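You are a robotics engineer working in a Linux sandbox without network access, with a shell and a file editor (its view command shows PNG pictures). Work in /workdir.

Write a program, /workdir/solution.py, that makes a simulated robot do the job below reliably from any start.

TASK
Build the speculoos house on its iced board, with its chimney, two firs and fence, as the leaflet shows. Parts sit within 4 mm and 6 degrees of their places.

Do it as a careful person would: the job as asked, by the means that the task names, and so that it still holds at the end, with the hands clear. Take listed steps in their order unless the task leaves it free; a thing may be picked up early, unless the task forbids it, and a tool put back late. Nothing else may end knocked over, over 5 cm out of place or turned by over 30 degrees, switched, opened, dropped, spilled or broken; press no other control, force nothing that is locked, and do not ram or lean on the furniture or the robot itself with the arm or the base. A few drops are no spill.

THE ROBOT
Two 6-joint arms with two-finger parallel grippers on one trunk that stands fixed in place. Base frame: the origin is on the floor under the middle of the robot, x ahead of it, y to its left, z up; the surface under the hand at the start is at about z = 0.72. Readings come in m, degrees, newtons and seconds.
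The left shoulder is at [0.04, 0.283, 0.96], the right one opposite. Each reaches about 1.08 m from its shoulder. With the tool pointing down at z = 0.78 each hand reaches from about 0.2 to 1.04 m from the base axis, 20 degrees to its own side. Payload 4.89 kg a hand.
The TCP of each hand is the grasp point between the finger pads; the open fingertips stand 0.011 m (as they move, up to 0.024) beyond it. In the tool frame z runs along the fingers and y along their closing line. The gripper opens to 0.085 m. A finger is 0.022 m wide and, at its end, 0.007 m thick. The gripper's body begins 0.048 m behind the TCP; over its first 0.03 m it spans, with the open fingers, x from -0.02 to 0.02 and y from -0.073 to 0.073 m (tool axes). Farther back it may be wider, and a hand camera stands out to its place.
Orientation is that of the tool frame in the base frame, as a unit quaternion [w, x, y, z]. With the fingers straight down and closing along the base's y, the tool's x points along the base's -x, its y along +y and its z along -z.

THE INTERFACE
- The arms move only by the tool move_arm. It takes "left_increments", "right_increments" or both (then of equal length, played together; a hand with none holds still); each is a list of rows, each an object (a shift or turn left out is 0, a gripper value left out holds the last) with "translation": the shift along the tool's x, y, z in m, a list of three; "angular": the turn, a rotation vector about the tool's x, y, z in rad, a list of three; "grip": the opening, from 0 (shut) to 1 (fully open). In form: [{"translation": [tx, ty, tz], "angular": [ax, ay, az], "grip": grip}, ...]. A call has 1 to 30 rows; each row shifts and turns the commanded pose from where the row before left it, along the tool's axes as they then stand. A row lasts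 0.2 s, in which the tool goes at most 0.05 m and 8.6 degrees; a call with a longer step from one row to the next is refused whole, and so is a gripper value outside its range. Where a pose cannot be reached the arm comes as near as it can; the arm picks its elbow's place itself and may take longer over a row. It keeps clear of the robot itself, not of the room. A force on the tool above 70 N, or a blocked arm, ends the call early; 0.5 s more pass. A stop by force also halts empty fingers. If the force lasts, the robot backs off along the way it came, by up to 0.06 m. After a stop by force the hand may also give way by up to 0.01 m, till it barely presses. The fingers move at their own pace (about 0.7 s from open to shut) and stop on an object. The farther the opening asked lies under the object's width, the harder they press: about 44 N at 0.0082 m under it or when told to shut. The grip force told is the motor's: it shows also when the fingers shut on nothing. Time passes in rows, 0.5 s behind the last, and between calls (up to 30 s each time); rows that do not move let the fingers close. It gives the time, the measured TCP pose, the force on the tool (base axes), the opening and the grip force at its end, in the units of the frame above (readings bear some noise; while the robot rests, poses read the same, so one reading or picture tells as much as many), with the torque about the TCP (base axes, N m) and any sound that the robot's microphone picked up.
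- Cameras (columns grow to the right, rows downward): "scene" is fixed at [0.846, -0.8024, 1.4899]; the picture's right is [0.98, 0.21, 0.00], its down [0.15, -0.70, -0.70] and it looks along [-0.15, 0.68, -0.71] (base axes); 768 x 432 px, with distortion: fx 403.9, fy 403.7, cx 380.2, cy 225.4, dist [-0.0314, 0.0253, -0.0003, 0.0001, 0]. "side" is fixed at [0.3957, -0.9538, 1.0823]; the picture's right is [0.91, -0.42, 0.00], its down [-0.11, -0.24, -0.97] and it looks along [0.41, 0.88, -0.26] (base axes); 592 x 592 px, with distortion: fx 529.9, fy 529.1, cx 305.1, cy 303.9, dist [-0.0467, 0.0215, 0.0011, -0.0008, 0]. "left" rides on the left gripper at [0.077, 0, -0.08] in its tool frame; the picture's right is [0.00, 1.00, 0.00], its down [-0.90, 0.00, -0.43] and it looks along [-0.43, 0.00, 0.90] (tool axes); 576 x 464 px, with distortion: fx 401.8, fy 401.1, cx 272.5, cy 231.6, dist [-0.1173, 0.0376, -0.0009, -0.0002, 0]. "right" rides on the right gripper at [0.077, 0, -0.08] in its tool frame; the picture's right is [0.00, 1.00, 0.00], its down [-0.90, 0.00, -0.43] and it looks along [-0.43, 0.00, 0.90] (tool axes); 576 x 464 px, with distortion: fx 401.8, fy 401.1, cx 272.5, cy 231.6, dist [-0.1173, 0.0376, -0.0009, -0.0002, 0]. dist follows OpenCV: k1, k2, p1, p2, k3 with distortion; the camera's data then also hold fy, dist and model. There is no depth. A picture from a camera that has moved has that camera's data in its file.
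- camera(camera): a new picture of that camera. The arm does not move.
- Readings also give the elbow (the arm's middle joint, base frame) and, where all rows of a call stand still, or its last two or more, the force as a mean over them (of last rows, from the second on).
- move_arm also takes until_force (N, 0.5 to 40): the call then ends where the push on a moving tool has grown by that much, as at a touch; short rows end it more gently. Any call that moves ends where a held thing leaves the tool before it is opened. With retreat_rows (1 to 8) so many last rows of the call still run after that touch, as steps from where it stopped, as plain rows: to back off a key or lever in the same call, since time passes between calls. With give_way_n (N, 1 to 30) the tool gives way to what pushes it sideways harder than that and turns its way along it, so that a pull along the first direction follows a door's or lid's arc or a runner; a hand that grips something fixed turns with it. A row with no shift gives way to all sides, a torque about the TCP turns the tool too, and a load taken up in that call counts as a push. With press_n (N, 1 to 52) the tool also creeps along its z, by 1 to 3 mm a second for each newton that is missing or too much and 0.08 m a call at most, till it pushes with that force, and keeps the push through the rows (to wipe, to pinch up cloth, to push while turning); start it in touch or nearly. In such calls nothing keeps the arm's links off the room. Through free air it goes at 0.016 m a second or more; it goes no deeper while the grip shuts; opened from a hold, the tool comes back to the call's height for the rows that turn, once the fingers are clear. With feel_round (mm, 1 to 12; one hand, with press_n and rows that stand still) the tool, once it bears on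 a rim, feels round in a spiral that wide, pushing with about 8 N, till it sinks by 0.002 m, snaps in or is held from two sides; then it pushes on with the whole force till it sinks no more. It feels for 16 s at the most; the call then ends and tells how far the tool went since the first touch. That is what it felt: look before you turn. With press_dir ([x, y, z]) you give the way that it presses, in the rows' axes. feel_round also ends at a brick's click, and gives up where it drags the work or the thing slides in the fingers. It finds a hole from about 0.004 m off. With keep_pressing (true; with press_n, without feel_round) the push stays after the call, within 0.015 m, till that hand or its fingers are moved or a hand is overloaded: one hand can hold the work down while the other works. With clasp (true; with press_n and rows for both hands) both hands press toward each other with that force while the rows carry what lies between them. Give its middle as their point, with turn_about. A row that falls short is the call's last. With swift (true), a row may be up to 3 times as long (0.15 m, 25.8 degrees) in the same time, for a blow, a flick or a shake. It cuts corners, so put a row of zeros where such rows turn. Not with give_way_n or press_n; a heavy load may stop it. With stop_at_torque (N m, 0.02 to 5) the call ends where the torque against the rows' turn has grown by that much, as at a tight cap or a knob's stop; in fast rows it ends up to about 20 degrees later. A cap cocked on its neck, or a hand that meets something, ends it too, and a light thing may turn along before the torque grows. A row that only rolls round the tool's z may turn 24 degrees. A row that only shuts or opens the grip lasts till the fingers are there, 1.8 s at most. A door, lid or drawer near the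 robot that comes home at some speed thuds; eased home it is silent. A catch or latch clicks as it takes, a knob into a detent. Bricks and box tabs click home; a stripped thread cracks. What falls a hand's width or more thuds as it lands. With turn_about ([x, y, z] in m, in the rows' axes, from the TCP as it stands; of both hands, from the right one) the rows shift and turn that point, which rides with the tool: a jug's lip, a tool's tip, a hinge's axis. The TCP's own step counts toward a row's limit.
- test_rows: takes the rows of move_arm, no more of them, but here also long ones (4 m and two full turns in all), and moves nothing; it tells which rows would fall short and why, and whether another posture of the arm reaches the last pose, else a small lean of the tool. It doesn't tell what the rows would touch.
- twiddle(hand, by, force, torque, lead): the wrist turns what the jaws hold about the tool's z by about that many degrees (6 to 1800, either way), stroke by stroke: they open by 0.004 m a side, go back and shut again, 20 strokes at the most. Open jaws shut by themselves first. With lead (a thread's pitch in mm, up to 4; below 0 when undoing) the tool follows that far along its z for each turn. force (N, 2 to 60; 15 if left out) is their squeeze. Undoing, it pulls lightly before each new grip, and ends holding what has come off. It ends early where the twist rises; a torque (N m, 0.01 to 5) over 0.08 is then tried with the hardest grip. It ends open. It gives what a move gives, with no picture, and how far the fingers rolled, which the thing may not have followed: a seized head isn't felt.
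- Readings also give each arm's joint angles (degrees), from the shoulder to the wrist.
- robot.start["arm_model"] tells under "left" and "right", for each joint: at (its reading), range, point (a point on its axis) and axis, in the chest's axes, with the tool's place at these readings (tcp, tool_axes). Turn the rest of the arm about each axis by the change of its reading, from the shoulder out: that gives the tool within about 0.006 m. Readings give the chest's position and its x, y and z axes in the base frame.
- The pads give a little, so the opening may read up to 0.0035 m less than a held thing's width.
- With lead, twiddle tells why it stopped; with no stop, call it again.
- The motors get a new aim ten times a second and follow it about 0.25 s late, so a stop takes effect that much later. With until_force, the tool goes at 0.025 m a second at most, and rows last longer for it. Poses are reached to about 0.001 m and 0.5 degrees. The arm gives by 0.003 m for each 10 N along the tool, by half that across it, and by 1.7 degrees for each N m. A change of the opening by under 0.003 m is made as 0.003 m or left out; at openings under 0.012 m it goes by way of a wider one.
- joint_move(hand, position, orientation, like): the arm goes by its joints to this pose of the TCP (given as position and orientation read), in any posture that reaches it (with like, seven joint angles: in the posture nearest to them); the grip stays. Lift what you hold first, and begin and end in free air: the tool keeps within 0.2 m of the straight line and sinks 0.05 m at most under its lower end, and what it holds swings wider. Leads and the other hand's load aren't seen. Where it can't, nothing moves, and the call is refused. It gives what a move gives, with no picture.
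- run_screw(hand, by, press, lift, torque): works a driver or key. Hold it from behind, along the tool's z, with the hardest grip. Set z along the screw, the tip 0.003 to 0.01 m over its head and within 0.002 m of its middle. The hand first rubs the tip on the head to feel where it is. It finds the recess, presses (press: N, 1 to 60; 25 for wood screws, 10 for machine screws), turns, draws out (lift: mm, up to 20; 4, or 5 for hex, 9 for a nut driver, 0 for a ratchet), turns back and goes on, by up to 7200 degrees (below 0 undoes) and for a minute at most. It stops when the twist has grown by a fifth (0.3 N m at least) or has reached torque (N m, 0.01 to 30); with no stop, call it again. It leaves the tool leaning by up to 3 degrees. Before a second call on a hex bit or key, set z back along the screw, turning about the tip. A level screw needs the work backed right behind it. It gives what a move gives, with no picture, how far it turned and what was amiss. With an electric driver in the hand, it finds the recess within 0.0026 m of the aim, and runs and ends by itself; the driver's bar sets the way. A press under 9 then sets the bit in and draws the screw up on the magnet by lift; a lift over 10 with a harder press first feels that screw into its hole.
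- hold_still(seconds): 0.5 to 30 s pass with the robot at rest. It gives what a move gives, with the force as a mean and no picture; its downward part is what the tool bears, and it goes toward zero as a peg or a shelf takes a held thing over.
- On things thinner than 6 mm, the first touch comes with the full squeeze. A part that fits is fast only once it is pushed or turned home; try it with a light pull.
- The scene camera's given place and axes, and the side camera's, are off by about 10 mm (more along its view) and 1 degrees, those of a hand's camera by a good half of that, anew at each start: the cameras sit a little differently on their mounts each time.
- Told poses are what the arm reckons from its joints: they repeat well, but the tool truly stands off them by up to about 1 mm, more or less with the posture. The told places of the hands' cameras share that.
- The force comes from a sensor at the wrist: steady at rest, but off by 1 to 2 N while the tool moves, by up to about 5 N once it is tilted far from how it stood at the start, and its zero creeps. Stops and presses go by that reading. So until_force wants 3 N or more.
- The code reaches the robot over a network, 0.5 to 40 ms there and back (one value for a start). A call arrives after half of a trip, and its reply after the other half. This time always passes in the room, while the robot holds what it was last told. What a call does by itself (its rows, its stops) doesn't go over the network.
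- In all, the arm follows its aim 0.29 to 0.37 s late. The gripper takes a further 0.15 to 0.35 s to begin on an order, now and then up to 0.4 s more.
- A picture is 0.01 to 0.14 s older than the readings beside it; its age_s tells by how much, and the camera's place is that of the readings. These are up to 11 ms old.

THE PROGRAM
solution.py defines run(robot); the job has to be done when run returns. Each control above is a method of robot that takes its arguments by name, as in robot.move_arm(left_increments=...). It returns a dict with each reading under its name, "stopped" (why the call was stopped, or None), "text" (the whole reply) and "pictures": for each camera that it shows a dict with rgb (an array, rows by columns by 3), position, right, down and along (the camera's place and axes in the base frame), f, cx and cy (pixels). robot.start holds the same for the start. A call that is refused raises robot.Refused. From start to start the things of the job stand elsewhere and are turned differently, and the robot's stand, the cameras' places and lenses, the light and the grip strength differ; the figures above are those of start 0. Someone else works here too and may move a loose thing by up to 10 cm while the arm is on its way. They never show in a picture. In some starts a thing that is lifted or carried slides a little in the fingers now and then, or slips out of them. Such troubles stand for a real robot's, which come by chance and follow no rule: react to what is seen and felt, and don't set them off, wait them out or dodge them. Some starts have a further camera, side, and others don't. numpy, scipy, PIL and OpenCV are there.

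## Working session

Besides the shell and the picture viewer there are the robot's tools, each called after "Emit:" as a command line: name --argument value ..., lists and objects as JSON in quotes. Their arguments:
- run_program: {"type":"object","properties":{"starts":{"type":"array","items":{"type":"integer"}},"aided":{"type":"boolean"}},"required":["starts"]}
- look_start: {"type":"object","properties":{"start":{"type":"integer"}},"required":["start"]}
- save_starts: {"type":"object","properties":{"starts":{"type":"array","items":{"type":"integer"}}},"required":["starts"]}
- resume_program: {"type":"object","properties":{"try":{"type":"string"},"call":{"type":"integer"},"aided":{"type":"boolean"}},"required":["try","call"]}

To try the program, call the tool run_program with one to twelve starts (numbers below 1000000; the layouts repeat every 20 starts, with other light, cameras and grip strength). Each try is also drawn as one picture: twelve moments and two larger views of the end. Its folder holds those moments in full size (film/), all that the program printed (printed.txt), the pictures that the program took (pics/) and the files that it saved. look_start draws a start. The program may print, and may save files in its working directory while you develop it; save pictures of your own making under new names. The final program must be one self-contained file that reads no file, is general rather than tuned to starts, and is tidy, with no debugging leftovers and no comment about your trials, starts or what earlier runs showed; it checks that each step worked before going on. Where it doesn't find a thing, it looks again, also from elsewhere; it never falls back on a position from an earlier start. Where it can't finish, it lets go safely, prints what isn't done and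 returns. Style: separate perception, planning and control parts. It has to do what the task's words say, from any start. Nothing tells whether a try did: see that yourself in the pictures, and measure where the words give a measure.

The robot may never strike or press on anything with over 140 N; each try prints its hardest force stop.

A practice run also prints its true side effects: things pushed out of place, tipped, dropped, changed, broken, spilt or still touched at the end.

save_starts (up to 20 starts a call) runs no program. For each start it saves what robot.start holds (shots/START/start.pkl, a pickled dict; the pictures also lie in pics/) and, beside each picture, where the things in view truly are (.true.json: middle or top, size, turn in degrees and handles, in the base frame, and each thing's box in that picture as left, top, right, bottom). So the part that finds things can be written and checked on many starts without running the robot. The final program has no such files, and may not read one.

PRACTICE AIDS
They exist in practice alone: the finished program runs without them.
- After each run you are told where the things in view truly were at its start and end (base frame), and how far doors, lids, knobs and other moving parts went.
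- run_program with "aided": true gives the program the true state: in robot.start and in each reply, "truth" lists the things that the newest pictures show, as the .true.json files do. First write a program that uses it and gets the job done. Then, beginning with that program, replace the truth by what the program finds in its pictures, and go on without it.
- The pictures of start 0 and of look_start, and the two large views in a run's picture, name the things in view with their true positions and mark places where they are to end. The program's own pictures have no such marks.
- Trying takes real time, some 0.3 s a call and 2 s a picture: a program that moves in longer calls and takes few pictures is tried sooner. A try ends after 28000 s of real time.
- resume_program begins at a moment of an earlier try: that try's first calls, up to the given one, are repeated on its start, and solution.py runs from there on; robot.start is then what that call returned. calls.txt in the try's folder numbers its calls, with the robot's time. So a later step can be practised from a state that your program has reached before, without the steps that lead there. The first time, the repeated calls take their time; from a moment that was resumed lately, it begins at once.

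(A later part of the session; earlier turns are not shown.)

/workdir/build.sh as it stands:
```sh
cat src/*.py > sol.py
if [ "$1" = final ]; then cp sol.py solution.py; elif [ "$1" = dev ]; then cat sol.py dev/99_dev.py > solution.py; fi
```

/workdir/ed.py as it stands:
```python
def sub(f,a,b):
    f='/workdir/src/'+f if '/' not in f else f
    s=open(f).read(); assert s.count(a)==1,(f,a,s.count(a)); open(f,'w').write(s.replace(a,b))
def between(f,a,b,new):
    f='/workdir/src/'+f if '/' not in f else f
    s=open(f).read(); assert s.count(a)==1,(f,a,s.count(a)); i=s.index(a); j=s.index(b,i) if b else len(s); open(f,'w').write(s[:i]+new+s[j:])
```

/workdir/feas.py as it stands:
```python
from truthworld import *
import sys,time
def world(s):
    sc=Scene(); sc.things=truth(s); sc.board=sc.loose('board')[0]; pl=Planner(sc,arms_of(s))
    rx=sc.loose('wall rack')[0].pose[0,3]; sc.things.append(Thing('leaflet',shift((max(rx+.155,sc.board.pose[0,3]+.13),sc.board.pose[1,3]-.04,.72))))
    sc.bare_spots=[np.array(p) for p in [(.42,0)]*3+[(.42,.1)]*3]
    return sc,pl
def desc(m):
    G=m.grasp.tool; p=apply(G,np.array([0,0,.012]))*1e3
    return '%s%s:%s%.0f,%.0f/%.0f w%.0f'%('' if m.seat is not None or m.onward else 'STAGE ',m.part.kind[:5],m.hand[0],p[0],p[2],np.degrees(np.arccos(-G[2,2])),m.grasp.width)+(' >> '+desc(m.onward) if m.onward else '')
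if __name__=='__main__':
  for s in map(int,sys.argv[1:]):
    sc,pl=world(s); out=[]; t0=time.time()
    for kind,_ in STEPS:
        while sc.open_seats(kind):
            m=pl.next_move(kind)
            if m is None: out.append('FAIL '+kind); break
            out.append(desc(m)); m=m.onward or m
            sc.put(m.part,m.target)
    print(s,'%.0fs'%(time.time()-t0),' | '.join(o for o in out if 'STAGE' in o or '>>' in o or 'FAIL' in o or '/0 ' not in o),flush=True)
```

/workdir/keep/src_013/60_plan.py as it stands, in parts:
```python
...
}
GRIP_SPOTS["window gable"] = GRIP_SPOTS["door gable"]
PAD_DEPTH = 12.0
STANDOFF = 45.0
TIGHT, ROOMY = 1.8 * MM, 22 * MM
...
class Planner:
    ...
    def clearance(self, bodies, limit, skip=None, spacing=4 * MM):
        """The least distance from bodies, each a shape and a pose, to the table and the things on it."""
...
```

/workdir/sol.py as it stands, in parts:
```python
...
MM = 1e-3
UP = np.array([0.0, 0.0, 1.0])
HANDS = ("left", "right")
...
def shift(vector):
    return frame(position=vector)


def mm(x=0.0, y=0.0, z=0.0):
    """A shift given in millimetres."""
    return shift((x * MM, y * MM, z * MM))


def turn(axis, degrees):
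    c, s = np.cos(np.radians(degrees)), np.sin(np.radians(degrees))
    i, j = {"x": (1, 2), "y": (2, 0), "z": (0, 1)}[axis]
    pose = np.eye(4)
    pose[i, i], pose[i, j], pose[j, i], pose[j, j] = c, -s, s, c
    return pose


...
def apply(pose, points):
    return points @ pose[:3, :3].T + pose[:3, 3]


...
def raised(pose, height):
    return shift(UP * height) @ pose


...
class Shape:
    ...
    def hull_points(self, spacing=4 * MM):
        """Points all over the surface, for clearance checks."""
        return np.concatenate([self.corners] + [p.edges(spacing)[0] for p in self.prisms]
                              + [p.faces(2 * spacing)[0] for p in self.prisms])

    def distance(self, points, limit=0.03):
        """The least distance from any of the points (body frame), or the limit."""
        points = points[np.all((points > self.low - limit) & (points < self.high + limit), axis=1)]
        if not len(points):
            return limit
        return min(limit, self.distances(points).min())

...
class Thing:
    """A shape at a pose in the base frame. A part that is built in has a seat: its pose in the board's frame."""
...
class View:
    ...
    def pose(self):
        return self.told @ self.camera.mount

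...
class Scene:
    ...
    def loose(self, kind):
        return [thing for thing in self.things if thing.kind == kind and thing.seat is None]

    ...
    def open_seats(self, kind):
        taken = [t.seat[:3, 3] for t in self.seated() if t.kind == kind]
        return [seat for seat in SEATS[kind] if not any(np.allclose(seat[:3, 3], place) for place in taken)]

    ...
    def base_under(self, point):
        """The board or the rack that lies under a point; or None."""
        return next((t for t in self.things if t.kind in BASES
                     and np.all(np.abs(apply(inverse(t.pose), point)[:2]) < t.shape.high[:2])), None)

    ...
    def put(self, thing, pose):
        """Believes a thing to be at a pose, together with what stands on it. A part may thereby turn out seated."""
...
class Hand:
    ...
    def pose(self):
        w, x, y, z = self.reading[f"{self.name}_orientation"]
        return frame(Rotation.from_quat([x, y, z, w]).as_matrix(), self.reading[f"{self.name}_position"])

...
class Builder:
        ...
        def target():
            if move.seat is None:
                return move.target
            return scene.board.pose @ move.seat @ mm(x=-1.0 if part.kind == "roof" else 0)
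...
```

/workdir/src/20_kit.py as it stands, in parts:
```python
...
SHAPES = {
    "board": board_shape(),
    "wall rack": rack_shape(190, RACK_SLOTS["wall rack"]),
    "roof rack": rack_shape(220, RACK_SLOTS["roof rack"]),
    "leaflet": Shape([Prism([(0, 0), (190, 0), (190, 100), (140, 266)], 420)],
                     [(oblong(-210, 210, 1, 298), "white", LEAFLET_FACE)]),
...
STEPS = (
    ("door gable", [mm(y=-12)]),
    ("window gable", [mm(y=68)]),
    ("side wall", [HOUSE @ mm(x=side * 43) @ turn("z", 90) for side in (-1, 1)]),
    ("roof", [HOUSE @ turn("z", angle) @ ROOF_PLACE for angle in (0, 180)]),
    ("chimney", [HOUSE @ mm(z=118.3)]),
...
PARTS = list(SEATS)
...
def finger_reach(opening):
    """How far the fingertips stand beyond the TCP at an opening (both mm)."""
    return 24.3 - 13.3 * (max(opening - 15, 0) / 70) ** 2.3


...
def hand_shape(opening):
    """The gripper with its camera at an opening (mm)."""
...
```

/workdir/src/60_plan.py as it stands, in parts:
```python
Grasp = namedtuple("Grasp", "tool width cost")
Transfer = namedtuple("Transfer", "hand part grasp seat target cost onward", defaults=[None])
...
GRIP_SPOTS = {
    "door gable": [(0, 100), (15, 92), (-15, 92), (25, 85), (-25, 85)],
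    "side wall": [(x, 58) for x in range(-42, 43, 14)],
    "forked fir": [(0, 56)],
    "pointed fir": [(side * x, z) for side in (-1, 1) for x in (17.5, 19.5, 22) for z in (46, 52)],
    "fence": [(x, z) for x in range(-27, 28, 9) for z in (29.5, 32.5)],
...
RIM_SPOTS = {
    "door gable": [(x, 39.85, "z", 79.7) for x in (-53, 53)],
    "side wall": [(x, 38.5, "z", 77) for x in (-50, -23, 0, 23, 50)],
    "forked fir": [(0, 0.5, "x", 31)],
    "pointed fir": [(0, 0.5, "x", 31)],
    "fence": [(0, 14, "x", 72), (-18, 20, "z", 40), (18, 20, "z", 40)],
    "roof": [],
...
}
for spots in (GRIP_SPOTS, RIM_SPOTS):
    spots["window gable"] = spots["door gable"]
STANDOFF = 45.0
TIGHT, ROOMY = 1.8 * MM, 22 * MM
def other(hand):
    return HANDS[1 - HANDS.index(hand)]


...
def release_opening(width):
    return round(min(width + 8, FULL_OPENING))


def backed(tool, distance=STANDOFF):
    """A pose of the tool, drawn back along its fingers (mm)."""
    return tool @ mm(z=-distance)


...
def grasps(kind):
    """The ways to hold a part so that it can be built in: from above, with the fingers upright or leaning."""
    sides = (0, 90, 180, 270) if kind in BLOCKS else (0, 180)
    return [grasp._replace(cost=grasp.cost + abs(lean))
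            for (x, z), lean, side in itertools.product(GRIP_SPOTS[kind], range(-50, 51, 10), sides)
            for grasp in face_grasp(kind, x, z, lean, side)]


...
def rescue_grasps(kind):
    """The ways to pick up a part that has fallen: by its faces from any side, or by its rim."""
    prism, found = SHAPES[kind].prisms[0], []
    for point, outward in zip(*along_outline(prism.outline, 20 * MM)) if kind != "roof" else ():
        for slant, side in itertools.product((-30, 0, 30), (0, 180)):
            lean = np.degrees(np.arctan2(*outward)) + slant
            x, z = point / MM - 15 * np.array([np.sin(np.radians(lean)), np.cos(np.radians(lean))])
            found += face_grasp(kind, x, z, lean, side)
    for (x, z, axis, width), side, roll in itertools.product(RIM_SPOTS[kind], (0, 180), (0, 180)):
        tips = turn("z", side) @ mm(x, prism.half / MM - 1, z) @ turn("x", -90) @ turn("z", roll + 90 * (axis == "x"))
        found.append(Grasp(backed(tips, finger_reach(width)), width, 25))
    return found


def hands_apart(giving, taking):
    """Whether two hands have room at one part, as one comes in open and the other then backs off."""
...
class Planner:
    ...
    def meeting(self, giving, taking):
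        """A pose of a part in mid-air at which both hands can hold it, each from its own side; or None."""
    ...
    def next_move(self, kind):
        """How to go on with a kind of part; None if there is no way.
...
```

```bash
cd /workdir
cat > feas2.py <<'EOF'
from feas import *
for s in map(int,sys.argv[1:]):
    sc,pl=world(s); rng=np.random.default_rng(s)
    for kind,_ in STEPS:
        first=True
        while sc.open_seats(kind):
            m=pl.next_move(kind); m=m.onward or m; part=m.part; home=part.pose
            for trial in range(2 if first and kind!='roof' else 0):
                for _ in range(200):
                    c=home[:3,3]+(m.target[:3,3]-home[:3,3])*rng.uniform(0,1)+rng.normal(size=3)*.06
                    R=turn('z',rng.uniform(0,360))@(turn('x',90) if kind!='chimney' or trial else [turn('y',90),turn('y',180)][s%2])
                    b=sc.base_under(c); c[2]=(b.pose[2,3] if b else .72)
                    P=R@shift(-part.shape.middle); P=shift(c-UP*apply(P,part.shape.corners)[:,2].min())@P
                    if sc.clearance([(part.shape,raised(P,.004))],.01,part)>.003: break
                else: continue
                part.pose=P; others=[t for t in sc.loose(kind) if t is not part]
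                for o in others: o.seat=mm(z=999)
                t0=time.time(); r=pl.next_move(kind)
                print(s,kind,np.round(c,2),'%.0fs'%(time.time()-t0),desc(r) if r else 'FAIL',flush=True)
                for o in others: o.seat=None
                part.pose=home
            first=False
            sc.put(m.part,m.target)
EOF
export OMP_NUM_THREADS=1; (timeout 500 python3 feas2.py 0 7 > /tmp/a.txt 2>&1 & timeout 500 python3 feas2.py 3 12 > /tmp/b.txt 2>&1; wait); cat /tmp/a.txt /tmp/b.txt
```

```text
0 door gable [1.01 0.24 0.72] 1s FAIL
0 door gable [0.99 0.21 0.72] 1s FAIL
0 window gable [0.99 0.28 0.72] 1s windo:l-53,40/90 w80 >> windo:r0,100/0 w7
0 window gable [1.01 0.26 0.72] 1s windo:l53,40/90 w80 >> windo:r0,100/10 w7
0 side wall [ 0.61 -0.17  0.73] 58s FAIL
0 side wall [0.61 0.12 0.73] 3s side :r-50,38/90 w77 >> side :l0,58/0 w7
0 chimney [ 0.56 -0.33  0.72] 0s chimn:l0,32/30 w22
0 chimney [ 0.59 -0.13  0.73] 18s FAIL
0 forked fir [ 0.79 -0.34  0.73] 1s FAIL
0 forked fir [ 0.59 -0.16  0.73] 1s FAIL
0 pointed fir [ 0.88 -0.04  0.72] 4s point:r0,0/90 w31 >> point:l-18,52/0 w7
0 pointed fir [ 0.79 -0.18  0.73] 3s point:r0,0/90 w31 >> point:l-18,52/0 w7
0 fence [0.73 0.09 0.73] 3s FAIL
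0 fence [0.74 0.07 0.73] 6s fence:r18,20/90 w40 >> fence:l-27,30/0 w7
7 door gable [0.83 0.21 0.73] 1s FAIL
7 window gable [1.04 0.47 0.72] 1s FAIL
7 window gable [0.82 0.21 0.73] 1s windo:l53,40/90 w80 >> windo:r-25,85/0 w7
7 side wall [0.63 0.48 0.72] 2s side :l50,38/90 w77 >> side :r0,58/0 w7
7 side wall [0.62 0.29 0.72] 3s side :r-50,38/90 w77 >> side :l0,58/0 w7
7 chimney [ 0.74 -0.16  0.73] 6s FAIL
7 chimney [ 0.73 -0.18  0.73] 0s chimn:l0,32/30 w36
7 forked fir [ 0.74 -0.09  0.73] 0s FAIL
7 forked fir [ 0.72 -0.24  0.73] 2s forke:r0,0/90 w31 >> forke:l0,56/0 w7
7 pointed fir [ 0.86 -0.03  0.73] 2s FAIL
7 pointed fir [ 0.84 -0.15  0.73] 3s point:r0,0/90 w31 >> point:l-18,52/0 w7
7 fence [0.64 0.27 0.72] 5s fence:l0,14/90 w72 >> fence:r18,30/0 w7
7 fence [0.59 0.08 0.72] 5s fence:r0,14/90 w72 >> fence:l18,30/0 w7
3 door gable [0.73 0.17 0.72] 1s door :l53,40/90 w80 >> door :r0,100/0 w7
3 window gable [0.94 0.37 0.72] 1s windo:l53,40/90 w80 >> windo:r0,100/0 w7
3 side wall [0.46 0.33 0.72] 4s side :r-50,38/90 w77 >> side :l0,58/0 w7
3 side wall [0.52 0.21 0.73] 3s side :l50,38/90 w77 >> side :r0,58/0 w7
3 chimney [ 0.46 -0.11  0.72] 5s FAIL
3 chimney [ 0.52 -0.1   0.72] 0s chimn:r0,32/50 w36
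3 forked fir [ 0.5  -0.14  0.72] 2s forke:r0,0/90 w31 >> forke:l0,56/0 w7
3 forked fir [ 0.44 -0.14  0.72] 2s forke:l0,0/90 w31 >> forke:r0,56/0 w7
3 pointed fir [ 0.74 -0.3   0.73] 4s point:r0,0/90 w31 >> point:l-18,52/0 w7
3 pointed fir [ 0.62 -0.08  0.73] 57s FAIL
3 fence [0.49 0.25 0.72] 6s fence:r-18,20/90 w40 >> fence:l27,30/0 w7
3 fence [0.53 0.22 0.73] 5s fence:r0,14/90 w72 >> fence:l18,30/0 w7
12 door gable [ 0.57 -0.02  0.72] 1s door :l-53,40/90 w80 >> door :r0,100/0 w7
12 window gable [0.96 0.24 0.72] 1s windo:l-53,40/90 w80 >> windo:r0,100/0 w7
12 window gable [0.93 0.19 0.72] 1s windo:l-53,40/90 w80 >> windo:r0,100/0 w7
12 side wall [0.56 0.12 0.72] 3s side :r-50,38/90 w77 >> side :l0,58/0 w7
12 chimney [ 0.68 -0.2   0.73] 0s chimn:r-7,32/50 w22
12 chimney [ 0.54 -0.32  0.72] 0s chimn:r0,32/30 w36
12 forked fir [ 0.7  -0.37  0.73] 1s forke:r0,0/90 w31 >> forke:l0,56/0 w7
12 forked fir [ 0.68 -0.37  0.73] 1s forke:r0,0/90 w31 >> forke:l0,56/0 w7
12 pointed fir [ 0.86 -0.16  0.73] 2s FAIL
12 pointed fir [ 0.7  -0.18  0.73] 5s point:r0,0/90 w31 >> point:l18,52/0 w7
12 fence [0.46 0.19 0.72] 6s fence:r0,14/90 w72 >> fence:l18,30/0 w7
12 fence [0.63 0.13 0.72] 6s fence:r-18,20/90 w40 >> fence:l27,30/0 w7
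```

```bash
cd /workdir && cat > /tmp/e.py <<'EOF'
from ed import *
sub('60_plan.py','''    "forked fir": [(0, 0.5, "x", 31)],
    "pointed fir": [(0, 0.5, "x", 31)],
''','''    "forked fir": [(0, 0.5, "x", 31), (0, 15.8, "x", 64), (0, 41, "x", 51.2)],
''')
sub('60_plan.py','''for spots in (GRIP_SPOTS, RIM_SPOTS):
    spots["window gable"] = spots["door gable"]
''','''GRIP_SPOTS["window gable"] = GRIP_SPOTS["door gable"]
RIM_SPOTS["window gable"], RIM_SPOTS["pointed fir"] = RIM_SPOTS["door gable"], RIM_SPOTS["forked fir"]
''')
between('60_plan.py','''    for (x, z, axis, width), side, roll in''','''    return found


def hands_apart''','''    for (x, z, axis, width), side, roll, lean in itertools.product(RIM_SPOTS[kind], (0, 180), (0, 180), (0, -25, 25)):
        spot = turn("z", side) @ mm(x, prism.half / MM - 1, z) @ turn("x", -90) @ turn("z", roll + 90 * (axis == "x"))
        tool = backed(spot @ turn("y", lean), finger_reach(width) + 0.13 * abs(lean)) @ mm(x=0.2 * lean)
        if SHAPES[kind].distance(apply(tool, hand_shape(release_opening(width)).hull_points())) > TIGHT:
            found.append(Grasp(tool, width, 25 + abs(lean)))
''')
EOF
python3 /tmp/e.py; sh build.sh; cat > t19.py <<'EOF'
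from feas import *
np.set_printoptions(suppress=True,linewidth=200,precision=1)
sc,pl=world(0); sc.things=[sc.board]
for kind in PARTS:
    if kind in('roof','window gable'): continue
    part=Thing(kind,np.eye(4)); rim=[g for g in rescue_grasps(kind) if abs(g.tool[1,2])>.5]
    print(kind,len(rescue_grasps(kind)),len(rim))
    for g in rim:
        if g.tool[1,2]<0: continue
        H=apply(g.tool,hand_shape(round(g.width)).hull_points()); low=H[np.argmax(H[:,1])]*1e3
        ok=[t for t in grasps(kind)[::3] if hands_apart(g,t)]
        meets=[sum(pl.meeting(Transfer(h,part,g,None,None,0),Transfer(other(h),part,t,None,None,0)) is not None for t in ok[::3]) for h in HANDS]
        print('  ',g.width,'cost',g.cost,'low',low,'x',g.tool[:3,0],'apart',len(ok),'meet',meets,flush=True)
EOF
OMP_NUM_THREADS=1 timeout 550 python3 t19.py
```

```text
door gable 220 24
   79.7 cost 25 low [-46.    2.4  -7.2] x [1. 0. 0.] apart 24 meet [8, 5]
   79.7 cost 50 low [-49.8   0.3  -0.1] x [0.9 0.4 0. ] apart 24 meet [8, 2]
   79.7 cost 50 low [-56.2   0.3  -0.1] x [ 0.9 -0.4 -0. ] apart 29 meet [6, 5]
   79.7 cost 25 low [-60.    2.4  -7.2] x [-1.  0. -0.] apart 24 meet [4, 8]
   79.7 cost 50 low [-56.2   0.3  -7.2] x [-0.9  0.4 -0. ] apart 29 meet [3, 9]
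   79.7 cost 50 low [-49.8   0.3  -7.2] x [-0.9 -0.4 -0. ] apart 24 meet [6, 4]
   79.7 cost 25 low [60.   2.4 -7.2] x [1. 0. 0.] apart 27 meet [9, 4]
   79.7 cost 50 low [56.2  0.3 -0.1] x [0.9 0.4 0. ] apart 28 meet [9, 5]
   79.7 cost 50 low [49.8  0.3 -0.1] x [ 0.9 -0.4 -0. ] apart 22 meet [3, 4]
   79.7 cost 25 low [46.   2.4 -7.2] x [-1.  0. -0.] apart 27 meet [8, 9]
   79.7 cost 50 low [49.8  0.3 -7.2] x [-0.9  0.4 -0. ] apart 22 meet [3, 8]
   79.7 cost 50 low [56.2  0.3 -7.2] x [-0.9 -0.4 -0. ] apart 28 meet [9, 9]
side wall 224 60
   77 cost 25 low [-43.    2.5  -7. ] x [1. 0. 0.] apart 26 meet [9, 3]
   77 cost 50 low [-46.8   0.4  -7. ] x [0.9 0.4 0. ] apart 16 meet [6, 1]
   77 cost 50 low [-53.2   0.4  -7. ] x [ 0.9 -0.4 -0. ] apart 31 meet [4, 8]
   77 cost 25 low [-57.    2.5  -7. ] x [-1.  0. -0.] apart 26 meet [6, 8]
   77 cost 50 low [-53.2   0.4  -7. ] x [-0.9  0.4 -0. ] apart 31 meet [4, 10]
   77 cost 50 low [-46.8   0.4  -7. ] x [-0.9 -0.4 -0. ] apart 16 meet [6, 3]
   77 cost 25 low [-16.    2.5  -7. ] x [1. 0. 0.] apart 18 meet [5, 4]
   77 cost 50 low [-19.8   0.4  -7. ] x [0.9 0.4 0. ] apart 10 meet [3, 1]
   77 cost 50 low [-26.2   0.4  -7. ] x [ 0.9 -0.4 -0. ] apart 16 meet [3, 1]
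   77 cost 25 low [-30.    2.5  -7. ] x [-1.  0. -0.] apart 18 meet [2, 6]
   77 cost 50 low [-26.2   0.4  -7. ] x [-0.9  0.4 -0. ] apart 16 meet [3, 5]
   77 cost 50 low [-19.8   0.4  -7. ] x [-0.9 -0.4 -0. ] apart 10 meet [3, 2]
   77 cost 25 low [ 7.   2.5 -7. ] x [1. 0. 0.] apart 12 meet [3, 2]
   77 cost 50 low [ 3.2  0.4 -7. ] x [0.9 0.4 0. ] apart 10 meet [3, 1]
   77 cost 50 low [-3.2  0.4 -7. ] x [ 0.9 -0.4 -0. ] apart 8 meet [1, 2]
   77 cost 25 low [-7.   2.5 -7. ] x [-1.  0. -0.] apart 12 meet [2, 4]
   77 cost 50 low [-3.2  0.4 -7. ] x [-0.9  0.4 -0. ] apart 8 meet [1, 3]
   77 cost 50 low [ 3.2  0.4 -7. ] x [-0.9 -0.4 -0. ] apart 10 meet [3, 2]
   77 cost 25 low [30.   2.5 -7. ] x [1. 0. 0.] apart 16 meet [5, 4]
   77 cost 50 low [26.2  0.4 -7. ] x [0.9 0.4 0. ] apart 18 meet [5, 3]
   77 cost 50 low [19.8  0.4 -7. ] x [ 0.9 -0.4 -0. ] apart 12 meet [2, 4]
   77 cost 25 low [16.   2.5 -7. ] x [-1.  0. -0.] apart 16 meet [3, 6]
   77 cost 50 low [19.8  0.4 -7. ] x [-0.9  0.4 -0. ] apart 12 meet [0, 4]
   77 cost 50 low [26.2  0.4 -7. ] x [-0.9 -0.4 -0. ] apart 18 meet [4, 3]
   77 cost 25 low [57.   2.5 -7. ] x [1. 0. 0.] apart 28 meet [9, 8]
   77 cost 50 low [53.2  0.4 -7. ] x [0.9 0.4 0. ] apart 31 meet [10, 4]
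   77 cost 50 low [46.8  0.4 -7. ] x [ 0.9 -0.4 -0. ] apart 20 meet [2, 7]
   77 cost 25 low [43.   2.5 -7. ] x [-1.  0. -0.] apart 28 meet [5, 10]
   77 cost 50 low [46.8  0.4 -7. ] x [-0.9  0.4 -0. ] apart 20 meet [0, 7]
   77 cost 50 low [53.2  0.4 -7. ] x [-0.9 -0.4 -0. ] apart 31 meet [9, 6]
chimney 88 36
   36 cost 25 low [-18.  10.   1.] x [ 0.  0. -1.] apart 4 meet [2, 2]
   36 cost 50 low [-18.    7.9   4.8] x [ 0.   0.4 -0.9] apart 22 meet [5, 4]
   36 cost 50 low [-18.    7.9  11.2] x [ 0.  -0.4 -0.9] apart 0 meet [0, 0]
   36 cost 25 low [18. 10. 15.] x [-0. -0.  1.] apart 4 meet [2, 2]
   36 cost 50 low [18.   7.9 11.2] x [-0.   0.4  0.9] apart 0 meet [0, 0]
   36 cost 50 low [18.   7.9  4.8] x [-0.  -0.4  0.9] apart 22 meet [5, 4]
   36 cost 25 low [-18.  10.  15.] x [ 0.  0. -1.] apart 0 meet [0, 0]
   36 cost 50 low [-18.    7.9  18.8] x [ 0.   0.4 -0.9] apart 0 meet [0, 0]
   36 cost 50 low [-18.    7.9  25.2] x [ 0.  -0.4 -0.9] apart 0 meet [0, 0]
   36 cost 25 low [18. 10. 29.] x [-0. -0.  1.] apart 0 meet [0, 0]
   36 cost 50 low [18.   7.9 25.2] x [-0.   0.4  0.9] apart 0 meet [0, 0]
   36 cost 50 low [18.   7.9 18.8] x [-0.  -0.4  0.9] apart 0 meet [0, 0]
   36 cost 25 low [-18.  10.  29.] x [ 0.  0. -1.] apart 0 meet [0, 0]
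   36 cost 50 low [-18.    7.9  32.8] x [ 0.   0.4 -0.9] apart 0 meet [0, 0]
   36 cost 50 low [-18.    7.9  39.2] x [ 0.  -0.4 -0.9] apart 0 meet [0, 0]
   36 cost 25 low [18. 10. 43.] x [-0. -0.  1.] apart 0 meet [0, 0]
   36 cost 50 low [18.   7.9 39.2] x [-0.   0.4  0.9] apart 0 meet [0, 0]
   36 cost 50 low [18.   7.9 32.8] x [-0.  -0.4  0.9] apart 0 meet [0, 0]
forked fir 160 36
   31 cost 25 low [-15.5   2.5  -6.5] x [ 0.  0. -1.] apart 8 meet [3, 3]
   31 cost 50 low [-15.5   0.4  -2.7] x [ 0.   0.4 -0.9] apart 8 meet [1, 2]
   31 cost 50 low [-15.5   0.4   3.7] x [ 0.  -0.4 -0.9] apart 8 meet [1, 2]
   31 cost 25 low [15.5  2.5  7.5] x [-0. -0.  1.] apart 8 meet [3, 3]
   31 cost 50 low [15.5  0.4  3.7] x [-0.   0.4  0.9] apart 8 meet [1, 2]
   31 cost 50 low [15.5  0.4 -2.7] x [-0.  -0.4  0.9] apart 8 meet [1, 2]
   64 cost 25 low [-32.    2.5   8.8] x [ 0.  0. -1.] apart 8 meet [3, 3]
   64 cost 50 low [-32.    0.4  12.6] x [ 0.   0.4 -0.9] apart 8 meet [1, 2]
   64 cost 50 low [-32.    0.4  19. ] x [ 0.  -0.4 -0.9] apart 8 meet [1, 2]
   64 cost 25 low [32.   2.5 22.8] x [-0. -0.  1.] apart 8 meet [3, 3]
   64 cost 50 low [32.   0.4 19. ] x [-0.   0.4  0.9] apart 4 meet [2, 1]
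   64 cost 50 low [32.   0.4 12.6] x [-0.  -0.4  0.9] apart 8 meet [1, 2]
   51.2 cost 25 low [-25.5   2.5  34. ] x [ 0.  0. -1.] apart 6 meet [2, 2]
   51.2 cost 50 low [-25.5   0.4  37.8] x [ 0.   0.4 -0.9] apart 8 meet [1, 2]
   51.2 cost 50 low [-25.5   0.4  44.2] x [ 0.  -0.4 -0.9] apart 4 meet [2, 2]
   51.2 cost 25 low [25.5  2.5 48. ] x [-0. -0.  1.] apart 6 meet [2, 2]
   51.2 cost 50 low [25.5  0.4 44.2] x [-0.   0.4  0.9] apart 0 meet [0, 0]
   51.2 cost 50 low [25.5  0.4 37.8] x [-0.  -0.4  0.9] apart 8 meet [1, 2]
pointed fir 178 36
   31 cost 25 low [-15.5   2.5  -6.5] x [ 0.  0. -1.] apart 79 meet [27, 27]
   31 cost 50 low [-15.5   0.4  -2.7] x [ 0.   0.4 -0.9] apart 79 meet [15, 17]
   31 cost 50 low [-15.5   0.4   3.7] x [ 0.  -0.4 -0.9] apart 79 meet [16, 14]
   31 cost 25 low [15.5  2.5  7.5] x [-0. -0.  1.] apart 79 meet [27, 27]
   31 cost 50 low [15.5  0.4  3.7] x [-0.   0.4  0.9] apart 36 meet [9, 8]
   31 cost 50 low [15.5  0.4 -2.7] x [-0.  -0.4  0.9] apart 79 meet [15, 17]
   64 cost 25 low [-32.    2.5   8.8] x [ 0.  0. -1.] apart 79 meet [27, 27]
   64 cost 50 low [-32.    0.4  12.6] x [ 0.   0.4 -0.9] apart 77 meet [14, 16]
   64 cost 50 low [-32.    0.4  19. ] x [ 0.  -0.4 -0.9] apart 48 meet [12, 10]
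   64 cost 25 low [32.   2.5 22.8] x [-0. -0.  1.] apart 79 meet [27, 27]
   64 cost 50 low [32.   0.4 19. ] x [-0.   0.4  0.9] apart 24 meet [7, 4]
   64 cost 50 low [32.   0.4 12.6] x [-0.  -0.4  0.9] apart 77 meet [14, 16]
   51.2 cost 25 low [-25.5   2.5  34. ] x [ 0.  0. -1.] apart 0 meet [0, 0]
   51.2 cost 50 low [-25.5   0.4  37.8] x [ 0.   0.4 -0.9] apart 0 meet [0, 0]
   51.2 cost 50 low [-25.5   0.4  44.2] x [ 0.  -0.4 -0.9] apart 0 meet [0, 0]
   51.2 cost 25 low [25.5  2.5 48. ] x [-0. -0.  1.] apart 0 meet [0, 0]
   51.2 cost 50 low [25.5  0.4 44.2] x [-0.   0.4  0.9] apart 0 meet [0, 0]
   51.2 cost 50 low [25.5  0.4 37.8] x [-0.  -0.4  0.9] apart 0 meet [0, 0]
fence 122 36
   72 cost 25 low [-36.    2.5   7. ] x [ 0.  0. -1.] apart 55 meet [19, 19]
   72 cost 50 low [-36.    0.4  10.8] x [ 0.   0.4 -0.9] apart 55 meet [11, 10]
   72 cost 50 low [-36.    0.4  17.2] x [ 0.  -0.4 -0.9] apart 10 meet [2, 2]
   72 cost 25 low [36.   2.5 21. ] x [-0. -0.  1.] apart 55 meet [19, 19]
   72 cost 50 low [36.   0.4 17.2] x [-0.   0.4  0.9] apart 4 meet [2, 2]
   72 cost 50 low [36.   0.4 10.8] x [-0.  -0.4  0.9] apart 55 meet [11, 10]
   40 cost 25 low [-11.    2.5   0. ] x [1. 0. 0.] apart 17 meet [6, 4]
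   40 cost 50 low [-14.8   0.4   0. ] x [0.9 0.4 0. ] apart 8 meet [3, 0]
   40 cost 50 low [-21.2   0.4   0. ] x [ 0.9 -0.4 -0. ] apart 21 meet [4, 6]
   40 cost 25 low [-25.    2.5  40. ] x [-1.  0. -0.] apart 17 meet [5, 6]
   40 cost 50 low [-21.2   0.4  -7. ] x [-0.9  0.4 -0. ] apart 21 meet [4, 7]
   40 cost 50 low [-14.8   0.4  -7. ] x [-0.9 -0.4 -0. ] apart 8 meet [3, 1]
   40 cost 25 low [25.   2.5  0. ] x [1. 0. 0.] apart 16 meet [6, 5]
   40 cost 50 low [21.2  0.4  0. ] x [0.9 0.4 0. ] apart 21 meet [6, 4]
   40 cost 50 low [14.8  0.4  0. ] x [ 0.9 -0.4 -0. ] apart 8 meet [1, 3]
   40 cost 25 low [11.   2.5 40. ] x [-1.  0. -0.] apart 16 meet [3, 6]
   40 cost 50 low [14.8  0.4 -7. ] x [-0.9  0.4 -0. ] apart 8 meet [1, 3]
   40 cost 50 low [21.2  0.4 -7. ] x [-0.9 -0.4 -0. ] apart 21 meet [5, 4]
```

```bash
cd /workdir && cat > /tmp/e.py <<'EOF'
from ed import *
sub('60_plan.py','''finger_reach(width) + 0.13 * abs(lean)) @ mm(x=0.2 * lean)''','''finger_reach(width)) @ mm(x=0.29 * lean)''')
s=open('feas2.py').read()
s=s.replace("for s in map(int","""import collections
C=collections.Counter()
def count(name,key):
    f=getattr(Planner,name)
    def g(self,*a,**k):
        r=f(self,*a,**k); C[name,key(r,*a)]+=1; return r
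    setattr(Planner,name,g)
count('meeting',lambda r,*a:r is not None); count('carries',lambda r,h,p,g,*a:(h,g.width,r is not None)); count('stands',lambda r,h,p,c,t,o,n:(h,n,len(r)))
for s in map(int""",1).replace("t0=time.time(); r=","C.clear(); t0=time.time(); r=").replace("'FAIL',flush","('FAIL',dict(C)),flush")
open('feas2.py','w').write(s)
EOF
python3 /tmp/e.py; sh build.sh; export OMP_NUM_THREADS=1; (timeout 550 python3 feas2.py 0 7 > /tmp/a.txt 2>&1 & timeout 550 python3 feas2.py 3 12 > /tmp/b.txt 2>&1; wait); cat /tmp/a.txt /tmp/b.txt | grep FAIL;  cat /tmp/a.txt /tmp/b.txt | wc -l
```

```text
0 door gable [1.01 0.24 0.72] 1s ('FAIL', {('carries', ('left', 7.0, True)): 2, ('stands', ('left', 14, 0)): 2, ('stands', ('right', 0, 0)): 2, ('stands', ('right', 14, 0)): 2, ('stands', ('left', 0, 0)): 2})
0 door gable [0.99 0.21 0.72] 1s ('FAIL', {('carries', ('left', 7.0, True)): 2, ('stands', ('left', 14, 0)): 2, ('stands', ('right', 0, 0)): 2, ('stands', ('right', 14, 0)): 2, ('stands', ('left', 0, 0)): 2})
0 side wall [ 0.61 -0.17  0.73] 103s ('FAIL', {('carries', ('left', 7.0, True)): 2, ('stands', ('left', 14, 14)): 2, ('stands', ('right', 60, 60)): 2, ('stands', ('right', 14, 14)): 2, ('stands', ('left', 60, 60)): 2, ('meeting', True): 587, ('carries', ('left', 77, False)): 279, ('meeting', False): 2773, ('carries', ('right', 77, False)): 308})
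0 chimney [ 0.59 -0.13  0.73] 35s ('FAIL', {('carries', ('left', 22, True)): 14, ('carries', ('right', 22, True)): 2, ('stands', ('left', 14, 6)): 2, ('stands', ('right', 60, 60)): 2, ('stands', ('right', 14, 6)): 2, ('stands', ('left', 60, 60)): 2, ('meeting', True): 182, ('carries', ('left', 36, False)): 82, ('carries', ('right', 36, False)): 100, ('meeting', False): 1258})
0 forked fir [ 0.79 -0.34  0.73] 1s ('FAIL', {('carries', ('right', 7.0, True)): 2, ('stands', ('left', 14, 0)): 2, ('stands', ('right', 0, 0)): 2, ('stands', ('right', 14, 0)): 2, ('stands', ('left', 0, 0)): 2})
0 fence [0.73 0.09 0.73] 6s ('FAIL', {('carries', ('left', 7.0, True)): 2, ('stands', ('left', 14, 2)): 2, ('stands', ('right', 60, 60)): 2, ('stands', ('right', 14, 0)): 2, ('stands', ('left', 0, 0)): 2, ('meeting', False): 240})
7 window gable [1.04 0.47 0.72] 0s ('FAIL', {('carries', ('left', 7.0, True)): 2, ('stands', ('left', 14, 0)): 2, ('stands', ('right', 0, 0)): 2, ('stands', ('right', 14, 0)): 2, ('stands', ('left', 0, 0)): 2})
7 pointed fir [ 0.86 -0.03  0.73] 2s ('FAIL', {('carries', ('right', 7.0, True)): 2, ('stands', ('left', 14, 0)): 2, ('stands', ('right', 0, 0)): 2, ('stands', ('right', 14, 0)): 2, ('stands', ('left', 0, 0)): 2})
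3 pointed fir [ 0.62 -0.08  0.73] 130s ('FAIL', {('carries', ('right', 7.0, True)): 2, ('stands', ('left', 14, 4)): 2, ('stands', ('right', 60, 60)): 2, ('stands', ('right', 14, 8)): 2, ('stands', ('left', 60, 60)): 2, ('meeting', True): 824, ('carries', ('left', 31, False)): 120, ('carries', ('left', 64, False)): 156, ('carries', ('right', 31, False)): 240, ('carries', ('right', 64, False)): 308, ('meeting', False): 616})
12 pointed fir [ 0.86 -0.16  0.73] 2s ('FAIL', {('carries', ('right', 7.0, True)): 2, ('stands', ('left', 14, 0)): 2, ('stands', ('right', 0, 0)): 2, ('stands', ('right', 14, 0)): 2, ('stands', ('left', 0, 0)): 2})
51
```

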